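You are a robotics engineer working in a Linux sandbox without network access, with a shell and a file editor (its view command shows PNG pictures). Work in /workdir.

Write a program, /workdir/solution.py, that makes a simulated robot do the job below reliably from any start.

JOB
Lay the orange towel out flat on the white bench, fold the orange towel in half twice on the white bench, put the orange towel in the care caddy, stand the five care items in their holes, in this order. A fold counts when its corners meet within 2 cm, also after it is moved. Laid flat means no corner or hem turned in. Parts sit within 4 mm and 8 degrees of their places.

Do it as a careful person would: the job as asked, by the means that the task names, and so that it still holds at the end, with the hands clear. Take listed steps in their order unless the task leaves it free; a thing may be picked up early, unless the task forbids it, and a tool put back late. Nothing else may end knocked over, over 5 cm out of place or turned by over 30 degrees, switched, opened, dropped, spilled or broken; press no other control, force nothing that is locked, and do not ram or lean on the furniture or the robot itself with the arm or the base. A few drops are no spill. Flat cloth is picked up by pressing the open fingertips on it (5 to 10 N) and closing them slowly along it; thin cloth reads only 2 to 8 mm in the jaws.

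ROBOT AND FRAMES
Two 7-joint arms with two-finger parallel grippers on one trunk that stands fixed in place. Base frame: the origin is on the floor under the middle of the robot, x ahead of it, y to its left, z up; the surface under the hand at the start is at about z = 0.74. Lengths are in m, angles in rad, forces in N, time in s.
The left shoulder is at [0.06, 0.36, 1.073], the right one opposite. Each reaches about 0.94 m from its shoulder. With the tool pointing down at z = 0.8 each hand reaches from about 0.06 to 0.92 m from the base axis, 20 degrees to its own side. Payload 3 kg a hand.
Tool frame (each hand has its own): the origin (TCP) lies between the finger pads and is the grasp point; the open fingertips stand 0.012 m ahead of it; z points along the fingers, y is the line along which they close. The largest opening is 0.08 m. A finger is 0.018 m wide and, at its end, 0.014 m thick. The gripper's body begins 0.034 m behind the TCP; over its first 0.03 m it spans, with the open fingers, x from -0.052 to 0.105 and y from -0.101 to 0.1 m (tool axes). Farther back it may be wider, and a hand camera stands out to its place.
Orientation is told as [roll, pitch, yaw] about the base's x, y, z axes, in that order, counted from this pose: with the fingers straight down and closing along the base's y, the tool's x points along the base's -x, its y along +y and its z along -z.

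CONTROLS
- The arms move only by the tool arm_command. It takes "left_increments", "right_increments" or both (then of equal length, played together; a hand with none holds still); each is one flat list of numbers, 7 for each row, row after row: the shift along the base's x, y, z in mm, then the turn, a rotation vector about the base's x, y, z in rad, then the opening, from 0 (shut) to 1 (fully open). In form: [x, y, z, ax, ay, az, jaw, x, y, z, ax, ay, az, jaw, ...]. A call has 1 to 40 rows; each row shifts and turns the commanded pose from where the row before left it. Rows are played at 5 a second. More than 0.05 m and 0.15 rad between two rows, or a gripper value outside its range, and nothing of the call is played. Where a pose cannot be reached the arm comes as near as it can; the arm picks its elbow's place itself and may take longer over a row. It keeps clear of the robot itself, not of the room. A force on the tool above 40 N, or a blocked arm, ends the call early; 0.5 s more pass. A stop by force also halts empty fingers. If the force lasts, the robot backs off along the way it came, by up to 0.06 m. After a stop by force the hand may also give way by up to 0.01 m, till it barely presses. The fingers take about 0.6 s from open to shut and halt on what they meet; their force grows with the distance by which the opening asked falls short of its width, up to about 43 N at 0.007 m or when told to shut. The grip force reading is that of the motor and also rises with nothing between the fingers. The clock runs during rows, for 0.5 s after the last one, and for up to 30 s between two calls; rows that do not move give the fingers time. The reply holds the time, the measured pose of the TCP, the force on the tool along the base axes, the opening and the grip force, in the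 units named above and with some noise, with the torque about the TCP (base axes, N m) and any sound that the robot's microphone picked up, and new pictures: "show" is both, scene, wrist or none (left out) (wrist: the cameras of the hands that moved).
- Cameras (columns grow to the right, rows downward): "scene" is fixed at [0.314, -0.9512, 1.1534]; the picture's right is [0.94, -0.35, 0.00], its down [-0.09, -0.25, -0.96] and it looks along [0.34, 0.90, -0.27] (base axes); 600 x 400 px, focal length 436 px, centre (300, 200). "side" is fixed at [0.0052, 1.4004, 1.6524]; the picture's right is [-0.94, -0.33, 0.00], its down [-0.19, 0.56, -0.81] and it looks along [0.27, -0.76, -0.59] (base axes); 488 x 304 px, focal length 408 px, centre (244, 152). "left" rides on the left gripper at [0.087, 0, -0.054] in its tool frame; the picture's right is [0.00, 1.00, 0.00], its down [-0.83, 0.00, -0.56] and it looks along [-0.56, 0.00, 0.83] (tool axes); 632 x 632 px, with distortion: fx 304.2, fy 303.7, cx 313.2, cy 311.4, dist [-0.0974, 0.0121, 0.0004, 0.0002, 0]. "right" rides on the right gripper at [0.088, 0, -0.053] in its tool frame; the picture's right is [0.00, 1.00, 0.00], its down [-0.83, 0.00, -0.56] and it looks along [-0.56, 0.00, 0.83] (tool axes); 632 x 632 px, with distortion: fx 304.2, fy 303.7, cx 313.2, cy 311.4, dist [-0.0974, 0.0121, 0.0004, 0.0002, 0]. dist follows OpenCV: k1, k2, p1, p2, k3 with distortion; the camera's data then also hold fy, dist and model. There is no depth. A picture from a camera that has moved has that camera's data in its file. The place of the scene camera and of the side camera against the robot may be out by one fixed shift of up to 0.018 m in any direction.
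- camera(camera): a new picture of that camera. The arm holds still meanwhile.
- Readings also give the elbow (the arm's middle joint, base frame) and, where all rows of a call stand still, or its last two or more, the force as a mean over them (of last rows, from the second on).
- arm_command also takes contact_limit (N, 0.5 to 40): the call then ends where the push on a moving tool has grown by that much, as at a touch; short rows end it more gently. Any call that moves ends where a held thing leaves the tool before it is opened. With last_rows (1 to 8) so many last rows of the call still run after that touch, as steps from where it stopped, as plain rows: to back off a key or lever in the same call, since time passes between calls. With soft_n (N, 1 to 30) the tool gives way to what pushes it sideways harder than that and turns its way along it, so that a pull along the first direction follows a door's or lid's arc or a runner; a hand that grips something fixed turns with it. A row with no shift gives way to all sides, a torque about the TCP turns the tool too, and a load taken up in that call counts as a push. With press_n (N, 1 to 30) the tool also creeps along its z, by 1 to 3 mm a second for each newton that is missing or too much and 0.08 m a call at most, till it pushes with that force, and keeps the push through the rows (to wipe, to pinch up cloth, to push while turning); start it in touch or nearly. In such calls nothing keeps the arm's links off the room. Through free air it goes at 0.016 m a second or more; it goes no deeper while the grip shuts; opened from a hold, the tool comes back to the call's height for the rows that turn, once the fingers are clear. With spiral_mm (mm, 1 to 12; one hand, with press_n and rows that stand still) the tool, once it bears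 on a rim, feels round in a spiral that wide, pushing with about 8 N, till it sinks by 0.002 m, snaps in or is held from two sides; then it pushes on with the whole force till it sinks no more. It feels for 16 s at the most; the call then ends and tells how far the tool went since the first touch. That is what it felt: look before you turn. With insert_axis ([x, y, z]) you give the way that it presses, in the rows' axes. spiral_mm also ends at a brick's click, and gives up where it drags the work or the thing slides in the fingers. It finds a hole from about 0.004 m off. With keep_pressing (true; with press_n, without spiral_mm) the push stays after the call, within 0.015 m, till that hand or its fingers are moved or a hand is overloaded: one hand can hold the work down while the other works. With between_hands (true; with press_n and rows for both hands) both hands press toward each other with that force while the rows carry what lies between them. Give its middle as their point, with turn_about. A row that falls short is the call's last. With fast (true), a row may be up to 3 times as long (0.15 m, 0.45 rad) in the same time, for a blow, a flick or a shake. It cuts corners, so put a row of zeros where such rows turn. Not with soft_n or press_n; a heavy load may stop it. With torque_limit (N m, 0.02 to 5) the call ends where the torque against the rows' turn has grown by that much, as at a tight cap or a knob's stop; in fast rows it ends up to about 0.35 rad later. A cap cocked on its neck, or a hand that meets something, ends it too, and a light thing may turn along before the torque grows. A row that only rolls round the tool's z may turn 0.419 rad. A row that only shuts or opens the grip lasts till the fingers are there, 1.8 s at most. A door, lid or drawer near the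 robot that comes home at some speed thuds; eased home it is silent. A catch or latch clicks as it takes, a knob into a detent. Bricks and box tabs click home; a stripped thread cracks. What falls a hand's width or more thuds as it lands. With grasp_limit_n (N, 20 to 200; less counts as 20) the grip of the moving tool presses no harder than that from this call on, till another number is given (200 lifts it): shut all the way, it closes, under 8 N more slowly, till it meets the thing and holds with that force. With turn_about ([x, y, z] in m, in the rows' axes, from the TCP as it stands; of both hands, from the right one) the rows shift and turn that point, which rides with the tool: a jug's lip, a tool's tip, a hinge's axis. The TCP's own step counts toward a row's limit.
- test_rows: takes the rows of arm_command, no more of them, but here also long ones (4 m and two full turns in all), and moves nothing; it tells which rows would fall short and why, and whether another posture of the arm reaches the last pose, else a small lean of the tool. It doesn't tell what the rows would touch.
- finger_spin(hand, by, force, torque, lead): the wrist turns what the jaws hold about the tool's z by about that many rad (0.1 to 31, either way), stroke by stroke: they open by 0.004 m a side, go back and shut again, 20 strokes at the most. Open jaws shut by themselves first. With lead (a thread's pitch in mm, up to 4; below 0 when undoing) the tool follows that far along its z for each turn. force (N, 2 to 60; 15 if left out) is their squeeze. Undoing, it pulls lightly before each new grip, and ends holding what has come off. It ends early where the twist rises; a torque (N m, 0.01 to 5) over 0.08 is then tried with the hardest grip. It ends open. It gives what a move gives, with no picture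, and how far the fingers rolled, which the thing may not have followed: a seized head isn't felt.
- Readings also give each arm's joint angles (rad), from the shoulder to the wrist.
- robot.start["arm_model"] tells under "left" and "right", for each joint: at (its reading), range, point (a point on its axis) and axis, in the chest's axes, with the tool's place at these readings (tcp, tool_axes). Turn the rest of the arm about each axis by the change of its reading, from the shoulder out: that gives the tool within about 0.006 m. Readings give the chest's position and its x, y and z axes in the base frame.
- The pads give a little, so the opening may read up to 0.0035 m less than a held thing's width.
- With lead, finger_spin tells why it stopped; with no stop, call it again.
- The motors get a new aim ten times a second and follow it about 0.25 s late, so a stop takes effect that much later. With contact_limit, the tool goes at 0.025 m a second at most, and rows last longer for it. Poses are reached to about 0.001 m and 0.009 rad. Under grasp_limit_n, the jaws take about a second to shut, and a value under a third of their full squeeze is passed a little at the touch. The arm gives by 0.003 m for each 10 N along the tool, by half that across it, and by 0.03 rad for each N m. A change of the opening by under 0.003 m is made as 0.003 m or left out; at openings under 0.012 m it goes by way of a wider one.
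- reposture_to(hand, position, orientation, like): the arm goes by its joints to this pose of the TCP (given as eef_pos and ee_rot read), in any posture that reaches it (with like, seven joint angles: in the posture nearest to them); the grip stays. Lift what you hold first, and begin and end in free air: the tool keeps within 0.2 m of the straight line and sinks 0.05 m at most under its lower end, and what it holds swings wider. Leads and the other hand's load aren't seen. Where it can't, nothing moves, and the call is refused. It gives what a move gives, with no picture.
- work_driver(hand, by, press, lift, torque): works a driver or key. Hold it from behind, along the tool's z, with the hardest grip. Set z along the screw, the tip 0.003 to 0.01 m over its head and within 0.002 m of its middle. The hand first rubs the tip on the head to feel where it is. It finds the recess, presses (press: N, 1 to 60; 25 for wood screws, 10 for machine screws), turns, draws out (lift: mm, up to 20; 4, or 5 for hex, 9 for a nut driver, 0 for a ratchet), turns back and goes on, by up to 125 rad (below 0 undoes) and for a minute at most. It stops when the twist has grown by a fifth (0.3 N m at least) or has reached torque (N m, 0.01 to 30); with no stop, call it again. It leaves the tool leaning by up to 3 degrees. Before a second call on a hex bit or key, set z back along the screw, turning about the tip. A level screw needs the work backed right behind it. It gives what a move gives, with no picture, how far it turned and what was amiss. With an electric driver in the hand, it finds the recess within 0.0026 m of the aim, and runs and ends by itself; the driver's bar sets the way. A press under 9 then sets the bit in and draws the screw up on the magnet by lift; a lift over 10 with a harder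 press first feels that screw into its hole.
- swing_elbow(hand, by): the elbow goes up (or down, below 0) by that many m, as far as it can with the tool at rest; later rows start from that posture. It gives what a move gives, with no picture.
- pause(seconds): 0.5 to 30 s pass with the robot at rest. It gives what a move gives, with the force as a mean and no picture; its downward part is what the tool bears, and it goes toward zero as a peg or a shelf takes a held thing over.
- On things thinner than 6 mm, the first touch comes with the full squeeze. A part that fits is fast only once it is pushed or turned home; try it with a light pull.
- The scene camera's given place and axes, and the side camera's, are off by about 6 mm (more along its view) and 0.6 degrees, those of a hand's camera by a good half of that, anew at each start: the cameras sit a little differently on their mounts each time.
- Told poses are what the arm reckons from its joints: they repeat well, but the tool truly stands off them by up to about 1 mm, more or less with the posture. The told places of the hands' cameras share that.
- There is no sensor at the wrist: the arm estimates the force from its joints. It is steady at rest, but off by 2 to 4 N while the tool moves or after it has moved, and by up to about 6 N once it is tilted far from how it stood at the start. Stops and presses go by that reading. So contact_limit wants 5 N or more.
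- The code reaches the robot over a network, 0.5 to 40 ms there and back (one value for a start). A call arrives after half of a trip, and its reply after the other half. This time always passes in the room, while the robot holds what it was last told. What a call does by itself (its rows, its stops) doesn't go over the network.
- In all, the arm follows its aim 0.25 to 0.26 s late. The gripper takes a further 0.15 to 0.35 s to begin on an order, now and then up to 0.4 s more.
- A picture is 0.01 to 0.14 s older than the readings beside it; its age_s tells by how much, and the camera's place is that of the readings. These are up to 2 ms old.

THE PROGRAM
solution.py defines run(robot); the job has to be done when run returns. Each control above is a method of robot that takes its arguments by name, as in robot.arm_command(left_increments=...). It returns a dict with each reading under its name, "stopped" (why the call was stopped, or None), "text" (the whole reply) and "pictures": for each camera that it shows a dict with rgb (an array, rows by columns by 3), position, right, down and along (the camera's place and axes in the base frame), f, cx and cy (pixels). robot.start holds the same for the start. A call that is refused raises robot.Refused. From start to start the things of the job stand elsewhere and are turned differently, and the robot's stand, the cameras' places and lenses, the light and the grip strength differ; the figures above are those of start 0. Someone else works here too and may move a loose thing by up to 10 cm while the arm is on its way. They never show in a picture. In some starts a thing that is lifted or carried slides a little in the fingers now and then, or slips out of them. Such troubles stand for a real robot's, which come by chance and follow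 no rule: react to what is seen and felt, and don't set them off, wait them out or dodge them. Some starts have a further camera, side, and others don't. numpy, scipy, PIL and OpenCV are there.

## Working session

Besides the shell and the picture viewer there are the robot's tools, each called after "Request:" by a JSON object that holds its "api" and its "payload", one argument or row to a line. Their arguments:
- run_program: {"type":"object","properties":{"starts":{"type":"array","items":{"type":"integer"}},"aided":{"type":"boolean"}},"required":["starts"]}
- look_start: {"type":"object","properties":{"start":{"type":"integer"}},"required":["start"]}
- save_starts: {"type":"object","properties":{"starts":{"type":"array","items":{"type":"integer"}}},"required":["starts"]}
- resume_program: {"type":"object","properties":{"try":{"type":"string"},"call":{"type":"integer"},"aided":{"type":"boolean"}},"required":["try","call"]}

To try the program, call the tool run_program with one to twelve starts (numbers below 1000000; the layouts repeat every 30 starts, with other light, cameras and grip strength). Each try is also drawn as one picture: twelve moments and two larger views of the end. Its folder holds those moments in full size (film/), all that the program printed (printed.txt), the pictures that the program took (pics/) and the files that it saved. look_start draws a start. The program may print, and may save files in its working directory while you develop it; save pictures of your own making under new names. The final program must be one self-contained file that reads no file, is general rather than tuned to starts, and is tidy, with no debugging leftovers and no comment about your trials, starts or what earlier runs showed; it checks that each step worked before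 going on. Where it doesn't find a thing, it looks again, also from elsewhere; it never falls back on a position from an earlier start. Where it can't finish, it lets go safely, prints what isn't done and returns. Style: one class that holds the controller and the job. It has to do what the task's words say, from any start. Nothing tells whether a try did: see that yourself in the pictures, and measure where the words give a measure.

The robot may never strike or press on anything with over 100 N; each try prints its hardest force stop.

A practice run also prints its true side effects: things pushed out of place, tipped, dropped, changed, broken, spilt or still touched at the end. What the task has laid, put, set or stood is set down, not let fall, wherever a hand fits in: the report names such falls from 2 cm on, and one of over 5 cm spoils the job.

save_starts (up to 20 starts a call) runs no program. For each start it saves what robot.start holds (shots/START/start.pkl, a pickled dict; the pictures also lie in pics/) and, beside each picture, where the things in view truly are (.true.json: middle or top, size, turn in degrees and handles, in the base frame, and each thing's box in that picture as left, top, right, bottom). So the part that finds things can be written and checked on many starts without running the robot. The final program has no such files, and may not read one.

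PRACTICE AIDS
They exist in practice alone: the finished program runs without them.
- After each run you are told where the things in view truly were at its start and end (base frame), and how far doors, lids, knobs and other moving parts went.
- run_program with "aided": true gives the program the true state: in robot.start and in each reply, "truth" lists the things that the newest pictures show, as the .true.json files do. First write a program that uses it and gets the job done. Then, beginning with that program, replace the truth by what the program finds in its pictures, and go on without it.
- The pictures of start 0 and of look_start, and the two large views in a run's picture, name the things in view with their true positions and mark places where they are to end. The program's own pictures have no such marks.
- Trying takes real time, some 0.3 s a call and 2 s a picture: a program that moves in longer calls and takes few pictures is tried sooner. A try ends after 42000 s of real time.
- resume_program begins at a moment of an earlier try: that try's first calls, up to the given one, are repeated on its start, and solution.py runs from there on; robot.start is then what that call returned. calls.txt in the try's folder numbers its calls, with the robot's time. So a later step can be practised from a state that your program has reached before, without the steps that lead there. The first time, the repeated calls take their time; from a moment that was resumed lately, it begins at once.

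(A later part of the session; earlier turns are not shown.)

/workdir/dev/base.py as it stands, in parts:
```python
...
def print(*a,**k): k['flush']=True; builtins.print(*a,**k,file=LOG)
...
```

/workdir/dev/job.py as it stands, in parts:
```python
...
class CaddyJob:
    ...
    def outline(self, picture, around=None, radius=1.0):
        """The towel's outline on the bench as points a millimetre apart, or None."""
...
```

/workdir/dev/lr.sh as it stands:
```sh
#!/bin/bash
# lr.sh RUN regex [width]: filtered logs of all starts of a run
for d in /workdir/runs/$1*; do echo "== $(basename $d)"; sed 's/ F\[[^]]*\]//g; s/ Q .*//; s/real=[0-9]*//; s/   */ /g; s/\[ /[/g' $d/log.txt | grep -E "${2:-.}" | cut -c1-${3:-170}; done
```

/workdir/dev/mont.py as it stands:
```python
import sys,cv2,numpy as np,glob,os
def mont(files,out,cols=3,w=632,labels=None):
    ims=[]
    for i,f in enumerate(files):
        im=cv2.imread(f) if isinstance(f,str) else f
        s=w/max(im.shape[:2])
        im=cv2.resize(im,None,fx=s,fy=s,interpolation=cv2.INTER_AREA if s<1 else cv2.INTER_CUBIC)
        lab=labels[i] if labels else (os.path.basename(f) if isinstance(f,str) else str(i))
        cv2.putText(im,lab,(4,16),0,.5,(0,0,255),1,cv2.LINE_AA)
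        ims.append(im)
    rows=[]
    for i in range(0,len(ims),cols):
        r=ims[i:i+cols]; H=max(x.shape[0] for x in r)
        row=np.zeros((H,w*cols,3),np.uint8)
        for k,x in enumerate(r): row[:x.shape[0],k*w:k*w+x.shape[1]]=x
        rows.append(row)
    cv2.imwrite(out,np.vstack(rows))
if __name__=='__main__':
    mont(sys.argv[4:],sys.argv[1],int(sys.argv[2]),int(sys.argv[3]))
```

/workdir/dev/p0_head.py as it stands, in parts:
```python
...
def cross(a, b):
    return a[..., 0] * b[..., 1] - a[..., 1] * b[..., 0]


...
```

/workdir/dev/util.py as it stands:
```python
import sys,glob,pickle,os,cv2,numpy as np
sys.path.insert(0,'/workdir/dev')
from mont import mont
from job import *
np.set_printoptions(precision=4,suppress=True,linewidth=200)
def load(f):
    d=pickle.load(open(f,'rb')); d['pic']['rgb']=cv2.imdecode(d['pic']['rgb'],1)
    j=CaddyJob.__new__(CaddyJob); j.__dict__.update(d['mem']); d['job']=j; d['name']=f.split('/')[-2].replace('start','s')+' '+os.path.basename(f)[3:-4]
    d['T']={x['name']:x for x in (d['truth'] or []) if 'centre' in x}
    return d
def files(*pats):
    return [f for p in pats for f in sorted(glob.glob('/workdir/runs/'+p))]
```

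View /workdir/v/a.png

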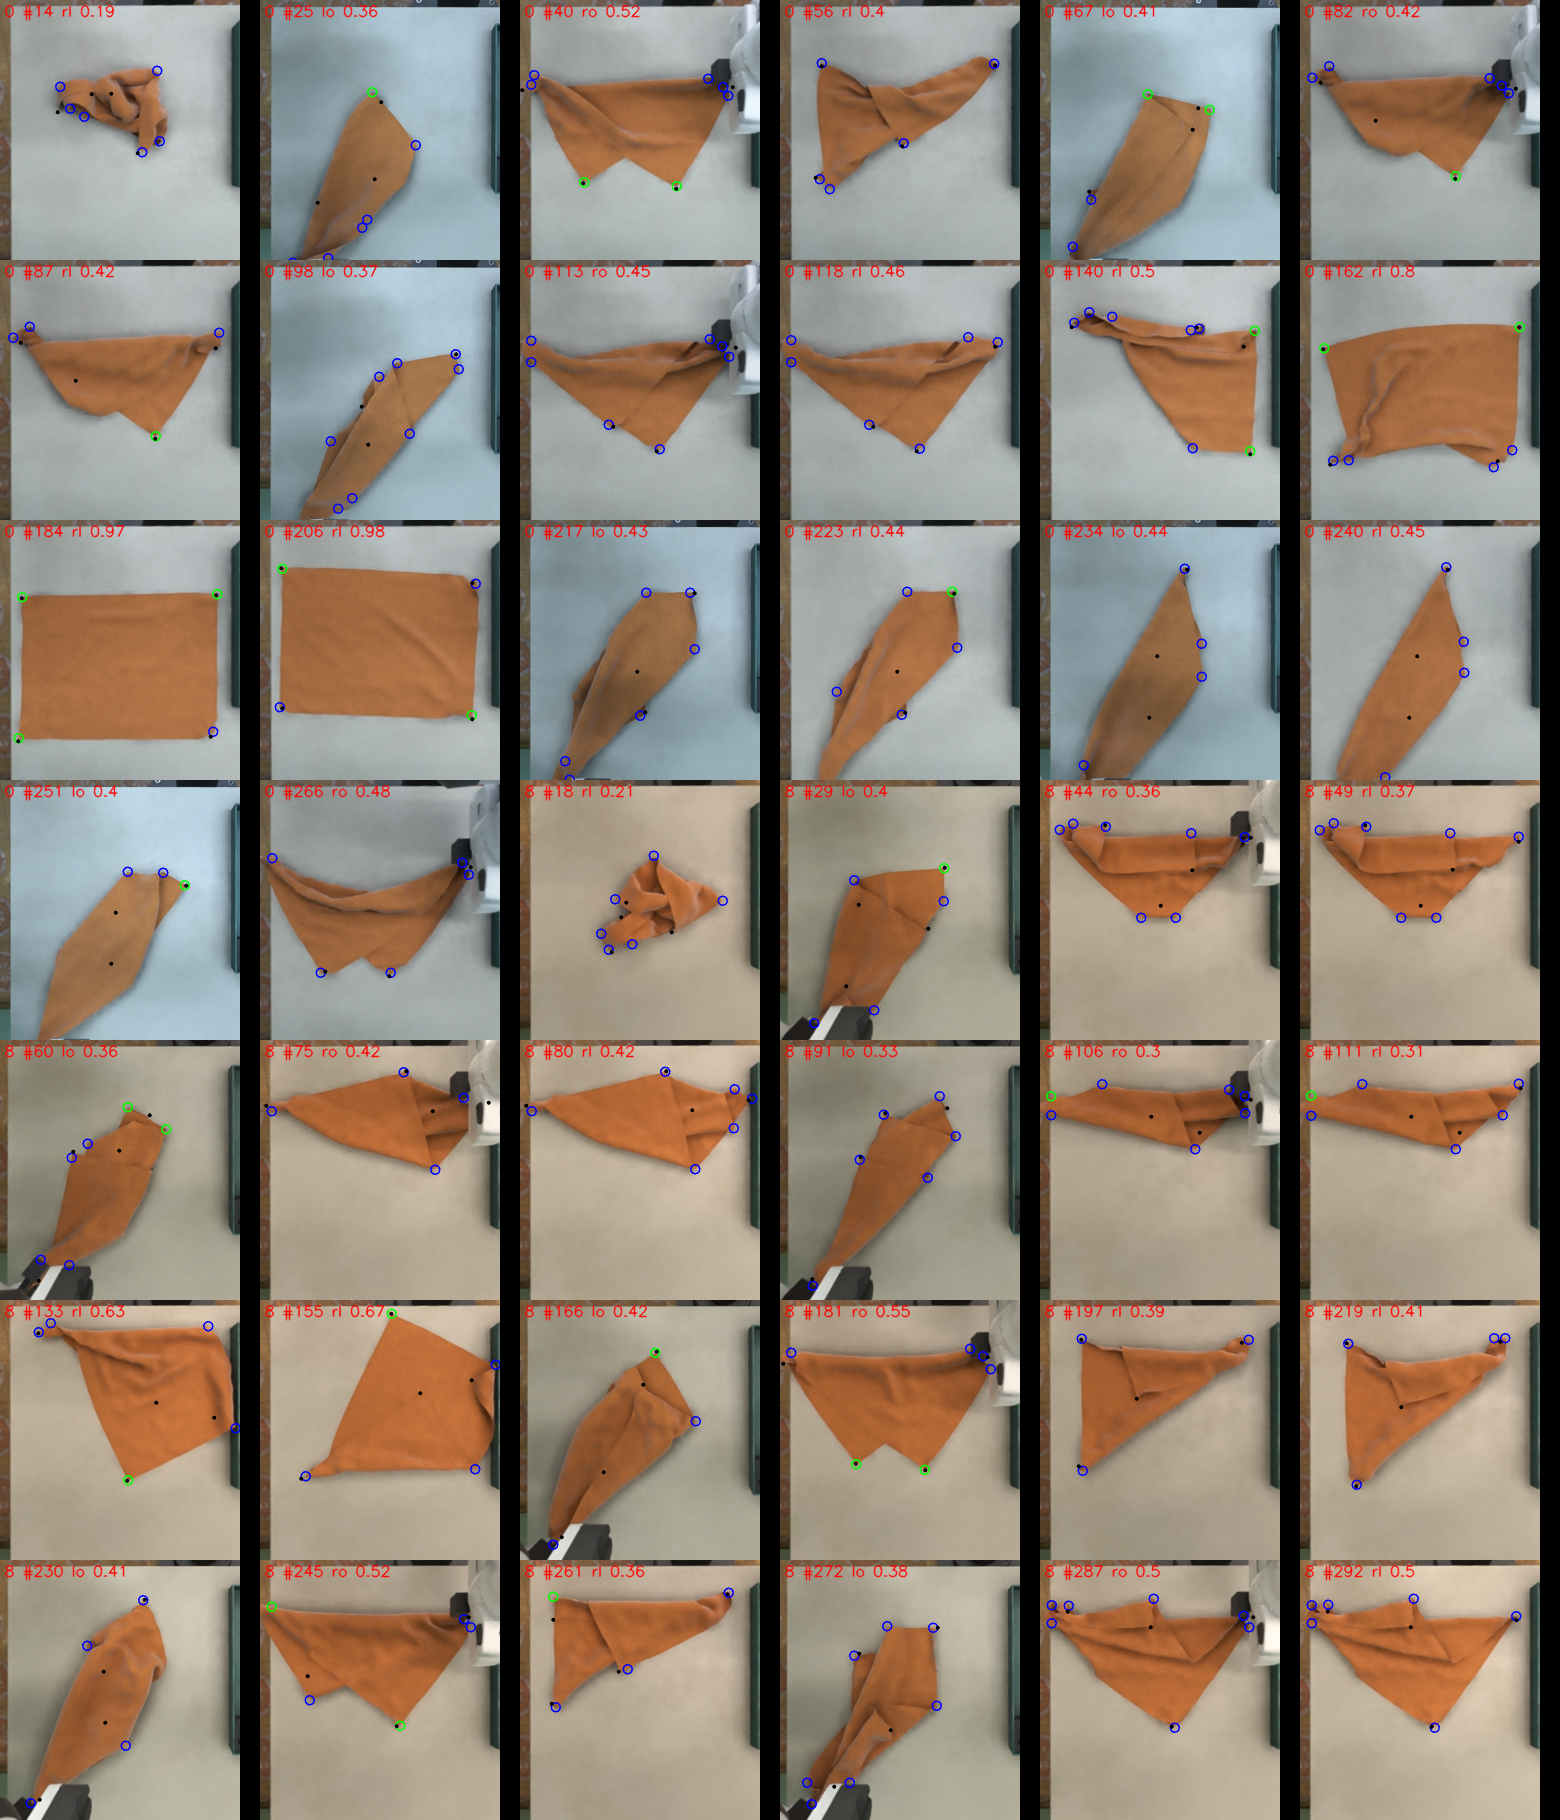

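```bash
cd /workdir/dev; for s in 0 7 8; do grep real= ../runs/015_start$s/log.txt | tail -1; done; ./lr.sh 015_start8 . 150 | sed -n 20,95p; cat mem.py
```

```text
< open_out None t=680 #266 real=1461
< take_tip False t=535 #267 real=820
< spread True t=760 #309 real=1746
< calibrate True
 PIC 7 #14 left survey ([[0.625, -0.29, 0.753], [0.555, -0.27, 0.743], [0.586, -0.169, 0.758], [0.526, -0.26, 0.741]], 0.21)
< find_caddy True
 #15 t=17.3 l[0.42 0.299 1.099 -0.002 0. -0.003] w0.0799 g0 
> lay_flat 
 #16 t=18.7 l[0.42 0.299 1.099 -0.002 0. -0.003] w0.0799 g0 
 #17 t=20.9 r[0.591 -0.258 1.211 -0.295 -0.001 0.002] w0.0799 g0 
 PIC 8 #18 right lay_flat ([[0.625, -0.29, 0.753], [0.555, -0.27, 0.743], [0.586, -0.169, 0.758], [0.526, -0.26, 0.741]], 0.21)
< flat_corners None
< best_hem None
> open_out <(682, 2)> 
> take_tip right tip[0.523 -0.068] a85 f1.9 l0.041/0.110 
 #19 t=23.7 r[0.522 -0.087 0.839 -0.006 0.001 -0.908] w0.0400 g0 
 PIC 9 #20 right take_tip ([[0.625, -0.29, 0.753], [0.555, -0.27, 0.743], [0.586, -0.169, 0.758], [0.526, -0.26, 0.741]], 0.21)
> pinch right [0.527 -0.096] 
 #21 t=25.3 r[0.528 -0.096 0.763 -0. -0.003 -0.908] w0.0400 g0 
 #22 t=28.7 r[0.529 -0.096 0.754 0.005 -0.003 -0.909] w0.0078 g3 {'press_n': 8}
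 #23 t=29.7 r[0.529 -0.096 0.754 0.007 -0.004 -0.909] w0.0022 g23 
 #24 t=31.0 r[0.527 -0.097 0.771 0.005 -0.003 -0.909] w0.0019 g23 
< pinch True w=0.0019 t=31 #24 
< take_tip True t=31 #24 
> trail 0.4400 
 #25 t=38.6 r[0.5 -0.238 1.28 0.005 -0.001 2.538] w0.0019 g23 
 #26 t=45.3 r[0.5 -0.239 1.28 0.003 -0.002 2.543] w0.0019 g23 {'fast': True}
 #27 t=52.0 r[0.747 -0.383 0.78 -0.001 0.003 2.548] w0.0019 g23 
< trail True t=52 #27 
 #28 t=54.8 l[0.512 -0.109 1.11 -0.3 0.005 0. ] w0.0799 g0 
 PIC 10 #29 left open_out ([[0.456, -0.143, 0.741], [0.53, -0.315, 0.741], [0.694, -0.34, 0.749], [0.579, -0.177, 0.753]], 0.4)
> take_tip left tip[0.457 -0.145] a84 f0.8 l0.152/0.068 [0.747 -0.383] 
 #30 t=57.0 l[0.472 -0.158 0.841 -0.003 -0.005 -0.04 ] w0.0400 g0 
 PIC 11 #31 left take_tip ([[0.456, -0.143, 0.741], [0.53, -0.315, 0.741], [0.694, -0.34, 0.749], [0.579, -0.177, 0.753]], 0.4)
> pinch left [0.47 -0.157] 
 #32 t=58.6 l[0.47 -0.157 0.763 0. 0.002 -0.04 ] w0.0400 g0 
 #33 t=61.3 l[0.471 -0.16 0.754 0.007 -0.002 -0.04 ] w0.0070 g0 {'press_n': 8}
 #34 t=62.5 l[0.471 -0.159 0.753 0.003 -0.005 -0.042] w0.0026 g26 
 #35 t=63.8 l[0.471 -0.157 0.769 0.002 0.005 -0.042] w0.0026 g27 
< pinch True w=0.0026 t=64 #35 
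< take_tip True t=64 #35 
> spread 0.3569 0.2500 
 #36 t=64.9 l[0.47 -0.157 0.89 -0.002 -0.003 -0.04 ] w0.0026 g27 r[0.746 -0.383 0.89 0. 0. 2.548] w0.0019 g23 
 #37 t=68.4 l[0.471 -0.065 1.11 -0.002 -0.005 -1.566] w0.0026 g27 r[0.473 -0.422 1.11 -0.002 -0.002 1.569] w0.0019 g23 
 #38 t=75.9 l[0.471 -0.065 1.11 -0.002 -0.005 -1.566] w0.0026 g27 r[0.471 -0.422 1.11 -0.002 -0.002 1.569] w0.0019 g22 {'fast': True}
 #39 t=79.2 l[0.705 -0.064 1.029 0.117 -0.075 -1.572] w0.0026 g28 r[0.706 -0.421 1.03 -0.002 -0.002 1.569] w0.0019 g23 
 #40 t=83.2 l[0.396 -0.064 0.775 0.004 0.002 -1.574] w0.0026 g26 r[0.396 -0.421 0.776 0.002 -0.002 1.571] w0.0019 g23 
< spread True t=83 #40 
 #41 t=84.5 r[0.397 -0.421 0.775 0. -0.002 1.572] w0.0448 g0 
 #42 t=85.6 r[0.397 -0.421 0.865 0.007 0.003 1.57 ] w0.0448 g0 
 #43 t=89.5 r[0.591 -0.259 1.21 -0.302 0.004 0.004] w0.0799 g0 
 PIC 12 #44 right open_out ([[0.397, -0.052, 0.763], [0.532, -0.231, 0.741], [0.372, -0.342, 0.741], [0.461, -0.168, 0.766]], 0.36)
< long_hem_end None
< open_out None t=90 #44 
 #45 t=90.9 l[0.396 -0.064 0.775 0.004 0.002 -1.574] w0.0455 g0 
 #46 t=92.0 l[0.396 -0.064 0.865 -0.005 -0.004 -1.575] w0.0455 g0 
 #47 t=95.5 l[0.419 0.3 1.1 -0.004 0.004 0.005] w0.0455 g0 
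 #48 t=96.2 r[0.591 -0.258 1.21 -0.298 -0.002 -0.005] w0.0799 g0 
 PIC 13 #49 right lay_flat ([[0.404, -0.036, 0.741], [0.532, -0.231, 0.741], [0.372, -0.342, 0.741], [0.46, -0.167, 0.765]], 0.37)
< flat_corners None
< best_hem None
> open_out <(986, 2)> 
> take_tip right tip[0.394 -0.035] a36 f7.6 l0.131/0.044 
 #50 t=100.5 r[0.403 -0.062 0.839 0.004 -0.001 1.928] w0.0400 g0 
 PIC 14 #51 right take_tip ([[0.404, -0.036, 0.741], [0.532, -0.231, 0.741], [0.372, -0.342, 0.741], [0.46, -0.167, 0.765]], 0.37)
> pinch right [0.404 -0.062] 
 #52 t=102.0 r[0.405 -0.061 0.763 -0.003 -0. 1.93 ] w0.0400 g0 
 #53 t=105.0 r[0.405 -0.062 0.752 0. 0. 1.931] w0.0067 g1 {'press_n': 8}
 #54 t=106.3 r[0.405 -0.062 0.752 0. 0. 1.931] w0.0030 g31 
 #55 t=107.6 r[0.404 -0.062 0.77 0. 0. 1.931] w0.0030 g31 
< pinch True w=0.0030 t=108 #55 
< take_tip True t=108 #55 
> trail 0.4400 
 #56 t=114.0 r[0.499 -0.238 1.28 -0.001 -0.002 -0.594] w0.0026 g31 
 #57 t=120.6 r[0.499 -0.239 1.28 0.003 0.001 -0.593] w0.0026 g31 {'fast': True}
 #58 t=127.4 r[0.746 -0.384 0.781 0.003 0.001 -0.593] w0.0026 g31 
< trail True t=127 #58 
 #59 t=129.9 l[0.512 -0.109 1.109 -0.301 0.002 0.008] w0.0799 g0 
 PIC 15 #60 left open_out ([[0.762, -0.395, 0.772], [0.505, -0.326, 0.741], [0.432, -0.174, 0.742], [0.503, -0.235, 0.755]], 0.36)
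import sys,glob,pickle
# mem.py RUN CALL : memory of the last picture taken up to that call
run,call=sys.argv[1],int(sys.argv[2]); best=None
for f in sorted(glob.glob('/workdir/runs/%s/my_*.pkl'%run)):
    m=pickle.load(open(f,'rb'))['mem']
    if best is None or m['calls']<=call: best=m
print('MEM = %r\nCALLS = %d'%(pickle.dumps(best),call))
```

```bash
cd /workdir; python3 - <<'E'
import json,glob
for f in sorted(glob.glob('shots/*/pics/*scene*.true.json'))[:4]:
    t=json.load(open(f)); t=t if isinstance(t,list) else t.get('things',t)
    for x in t:
        if x['name']=='orange towel': print(f,x)
E
cd dev; python3 - <<'E'
from util import *
for f in files('015_start*/my_*.pkl','01[89]_start13/my_*.pkl'):
    d=load(f); t=d['T'].get('orange towel')
    if t and t['lies_open']>0.93 and 'take_tip' not in f:
        c=np.array(t['own_corners']); ol=d['job'].outline(d['pic'])
        print(d['name'],t['lies_open'],np.linalg.norm(c-np.roll(c,1,0),axis=1),c[:,2],np.array(cv2.minAreaRect((ol*1000).astype(np.float32))[1]).round(0),round(cross(ol,np.roll(ol,-1,0)).sum()/2,4))
E
```

```text
shots/0/pics/000_scene.true.json {'name': 'orange towel', 'centre': [0.44, -0.198, 0.761], 'corners': [[0.373, -0.12, 0.746], [0.407, -0.303, 0.755], [0.451, -0.31, 0.747], [0.52, -0.112, 0.756]], 'top_z': 0.806, 'own_corners': [[0.451, -0.31, 0.747], [0.416, -0.243, 0.741], [0.533, -0.151, 0.754], [0.415, -0.204, 0.741]], 'lies_open': 0.19, 'box': [179, 264, 263, 340]}
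shots/1/pics/000_scene.true.json {'name': 'orange towel', 'centre': [0.44, -0.277, 0.762], 'corners': [[0.398, -0.173, 0.741], [0.477, -0.381, 0.757], [0.516, -0.359, 0.751], [0.454, -0.15, 0.76]], 'top_z': 0.812, 'own_corners': [[0.516, -0.359, 0.751], [0.44, -0.328, 0.741], [0.47, -0.169, 0.741], [0.424, -0.34, 0.745]], 'lies_open': 0.16, 'box': [211, 264, 318, 328]}
shots/10/pics/000_scene.true.json {'name': 'orange towel', 'centre': [0.576, -0.363, 0.762], 'corners': [[0.532, -0.432, 0.771], [0.627, -0.463, 0.745], [0.592, -0.228, 0.755], [0.537, -0.236, 0.746]], 'top_z': 0.802, 'own_corners': [[0.627, -0.463, 0.745], [0.567, -0.425, 0.741], [0.592, -0.228, 0.755], [0.555, -0.412, 0.761]], 'lies_open': 0.23, 'box': [186, 208, 264, 284]}
shots/11/pics/000_scene.true.json {'name': 'orange towel', 'centre': [0.483, -0.123, 0.762], 'corners': [[0.395, -0.086, 0.749], [0.512, -0.236, 0.756], [0.549, -0.209, 0.751], [0.485, -0.009, 0.749]], 'top_z': 0.802, 'own_corners': [[0.549, -0.209, 0.751], [0.485, -0.181, 0.741], [0.541, -0.049, 0.741], [0.451, -0.185, 0.741]], 'lies_open': 0.18, 'box': [207, 245, 303, 293]}
015_s0 031_r_lay_flat 0.97 [0.388  0.2832 0.3842 0.2861] [0.741 0.741 0.747 0.741] [292. 396.] 0.1116
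015_s0 034_r_lay_flat 0.98 [0.3796 0.271  0.3825 0.2804] [0.755 0.755 0.741 0.756] [395. 292.] 0.1112
015_s13 015_r_lay_flat 0.98 [0.378  0.2861 0.3942 0.2825] [0.75  0.741 0.754 0.754] [398. 299.] 0.1129
015_s20 031_r_lay_flat 0.94 [0.3677 0.205  0.3773 0.2888] [0.758 0.741 0.741 0.753] [396. 296.] 0.1098
015_s20 034_r_lay_flat 0.97 [0.3755 0.2684 0.3779 0.2894] [0.746 0.741 0.742 0.749] [397. 295.] 0.1116
015_s20 044_r_lay_flat 0.96 [0.3754 0.2626 0.3808 0.2855] [0.754 0.759 0.717 0.742] [296. 393.] 0.1064
015_s7 017_r_lay_flat 0.94 [0.383  0.2217 0.3769 0.2935] [0.741 0.741 0.741 0.743] [395. 294.] 0.1082
015_s7 020_r_lay_flat 0.98 [0.3875 0.277  0.3775 0.295 ] [0.741 0.759 0.741 0.742] [295. 394.] 0.1125
015_s7 024_r_lay_flat 0.99 [0.39   0.2769 0.3795 0.2939] [0.741 0.759 0.741 0.742] [294. 395.] 0.1128
015_s7 028_r_lay_flat 0.99 [0.3898 0.2769 0.3795 0.2949] [0.741 0.759 0.741 0.742] [295. 394.] 0.1129
015_s7 032_r_lay_flat 0.99 [0.3913 0.2758 0.3795 0.2909] [0.741 0.759 0.741 0.742] [294. 395.] 0.1129
015_s7 036_r_lay_flat 0.99 [0.3921 0.2758 0.3795 0.292 ] [0.741 0.759 0.741 0.742] [294. 395.] 0.113
015_s7 040_r_lay_flat 0.99 [0.3921 0.2758 0.3795 0.292 ] [0.741 0.759 0.741 0.742] [294. 395.] 0.1129
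018_s13 001_r_experiment 0.98 [0.378  0.2861 0.3942 0.2825] [0.75  0.741 0.754 0.754] [398. 299.] 0.1128
019_s13 001_r_experiment 0.98 [0.378  0.2861 0.3942 0.2825] [0.75  0.741 0.754 0.754] [398. 299.] 0.1128
```

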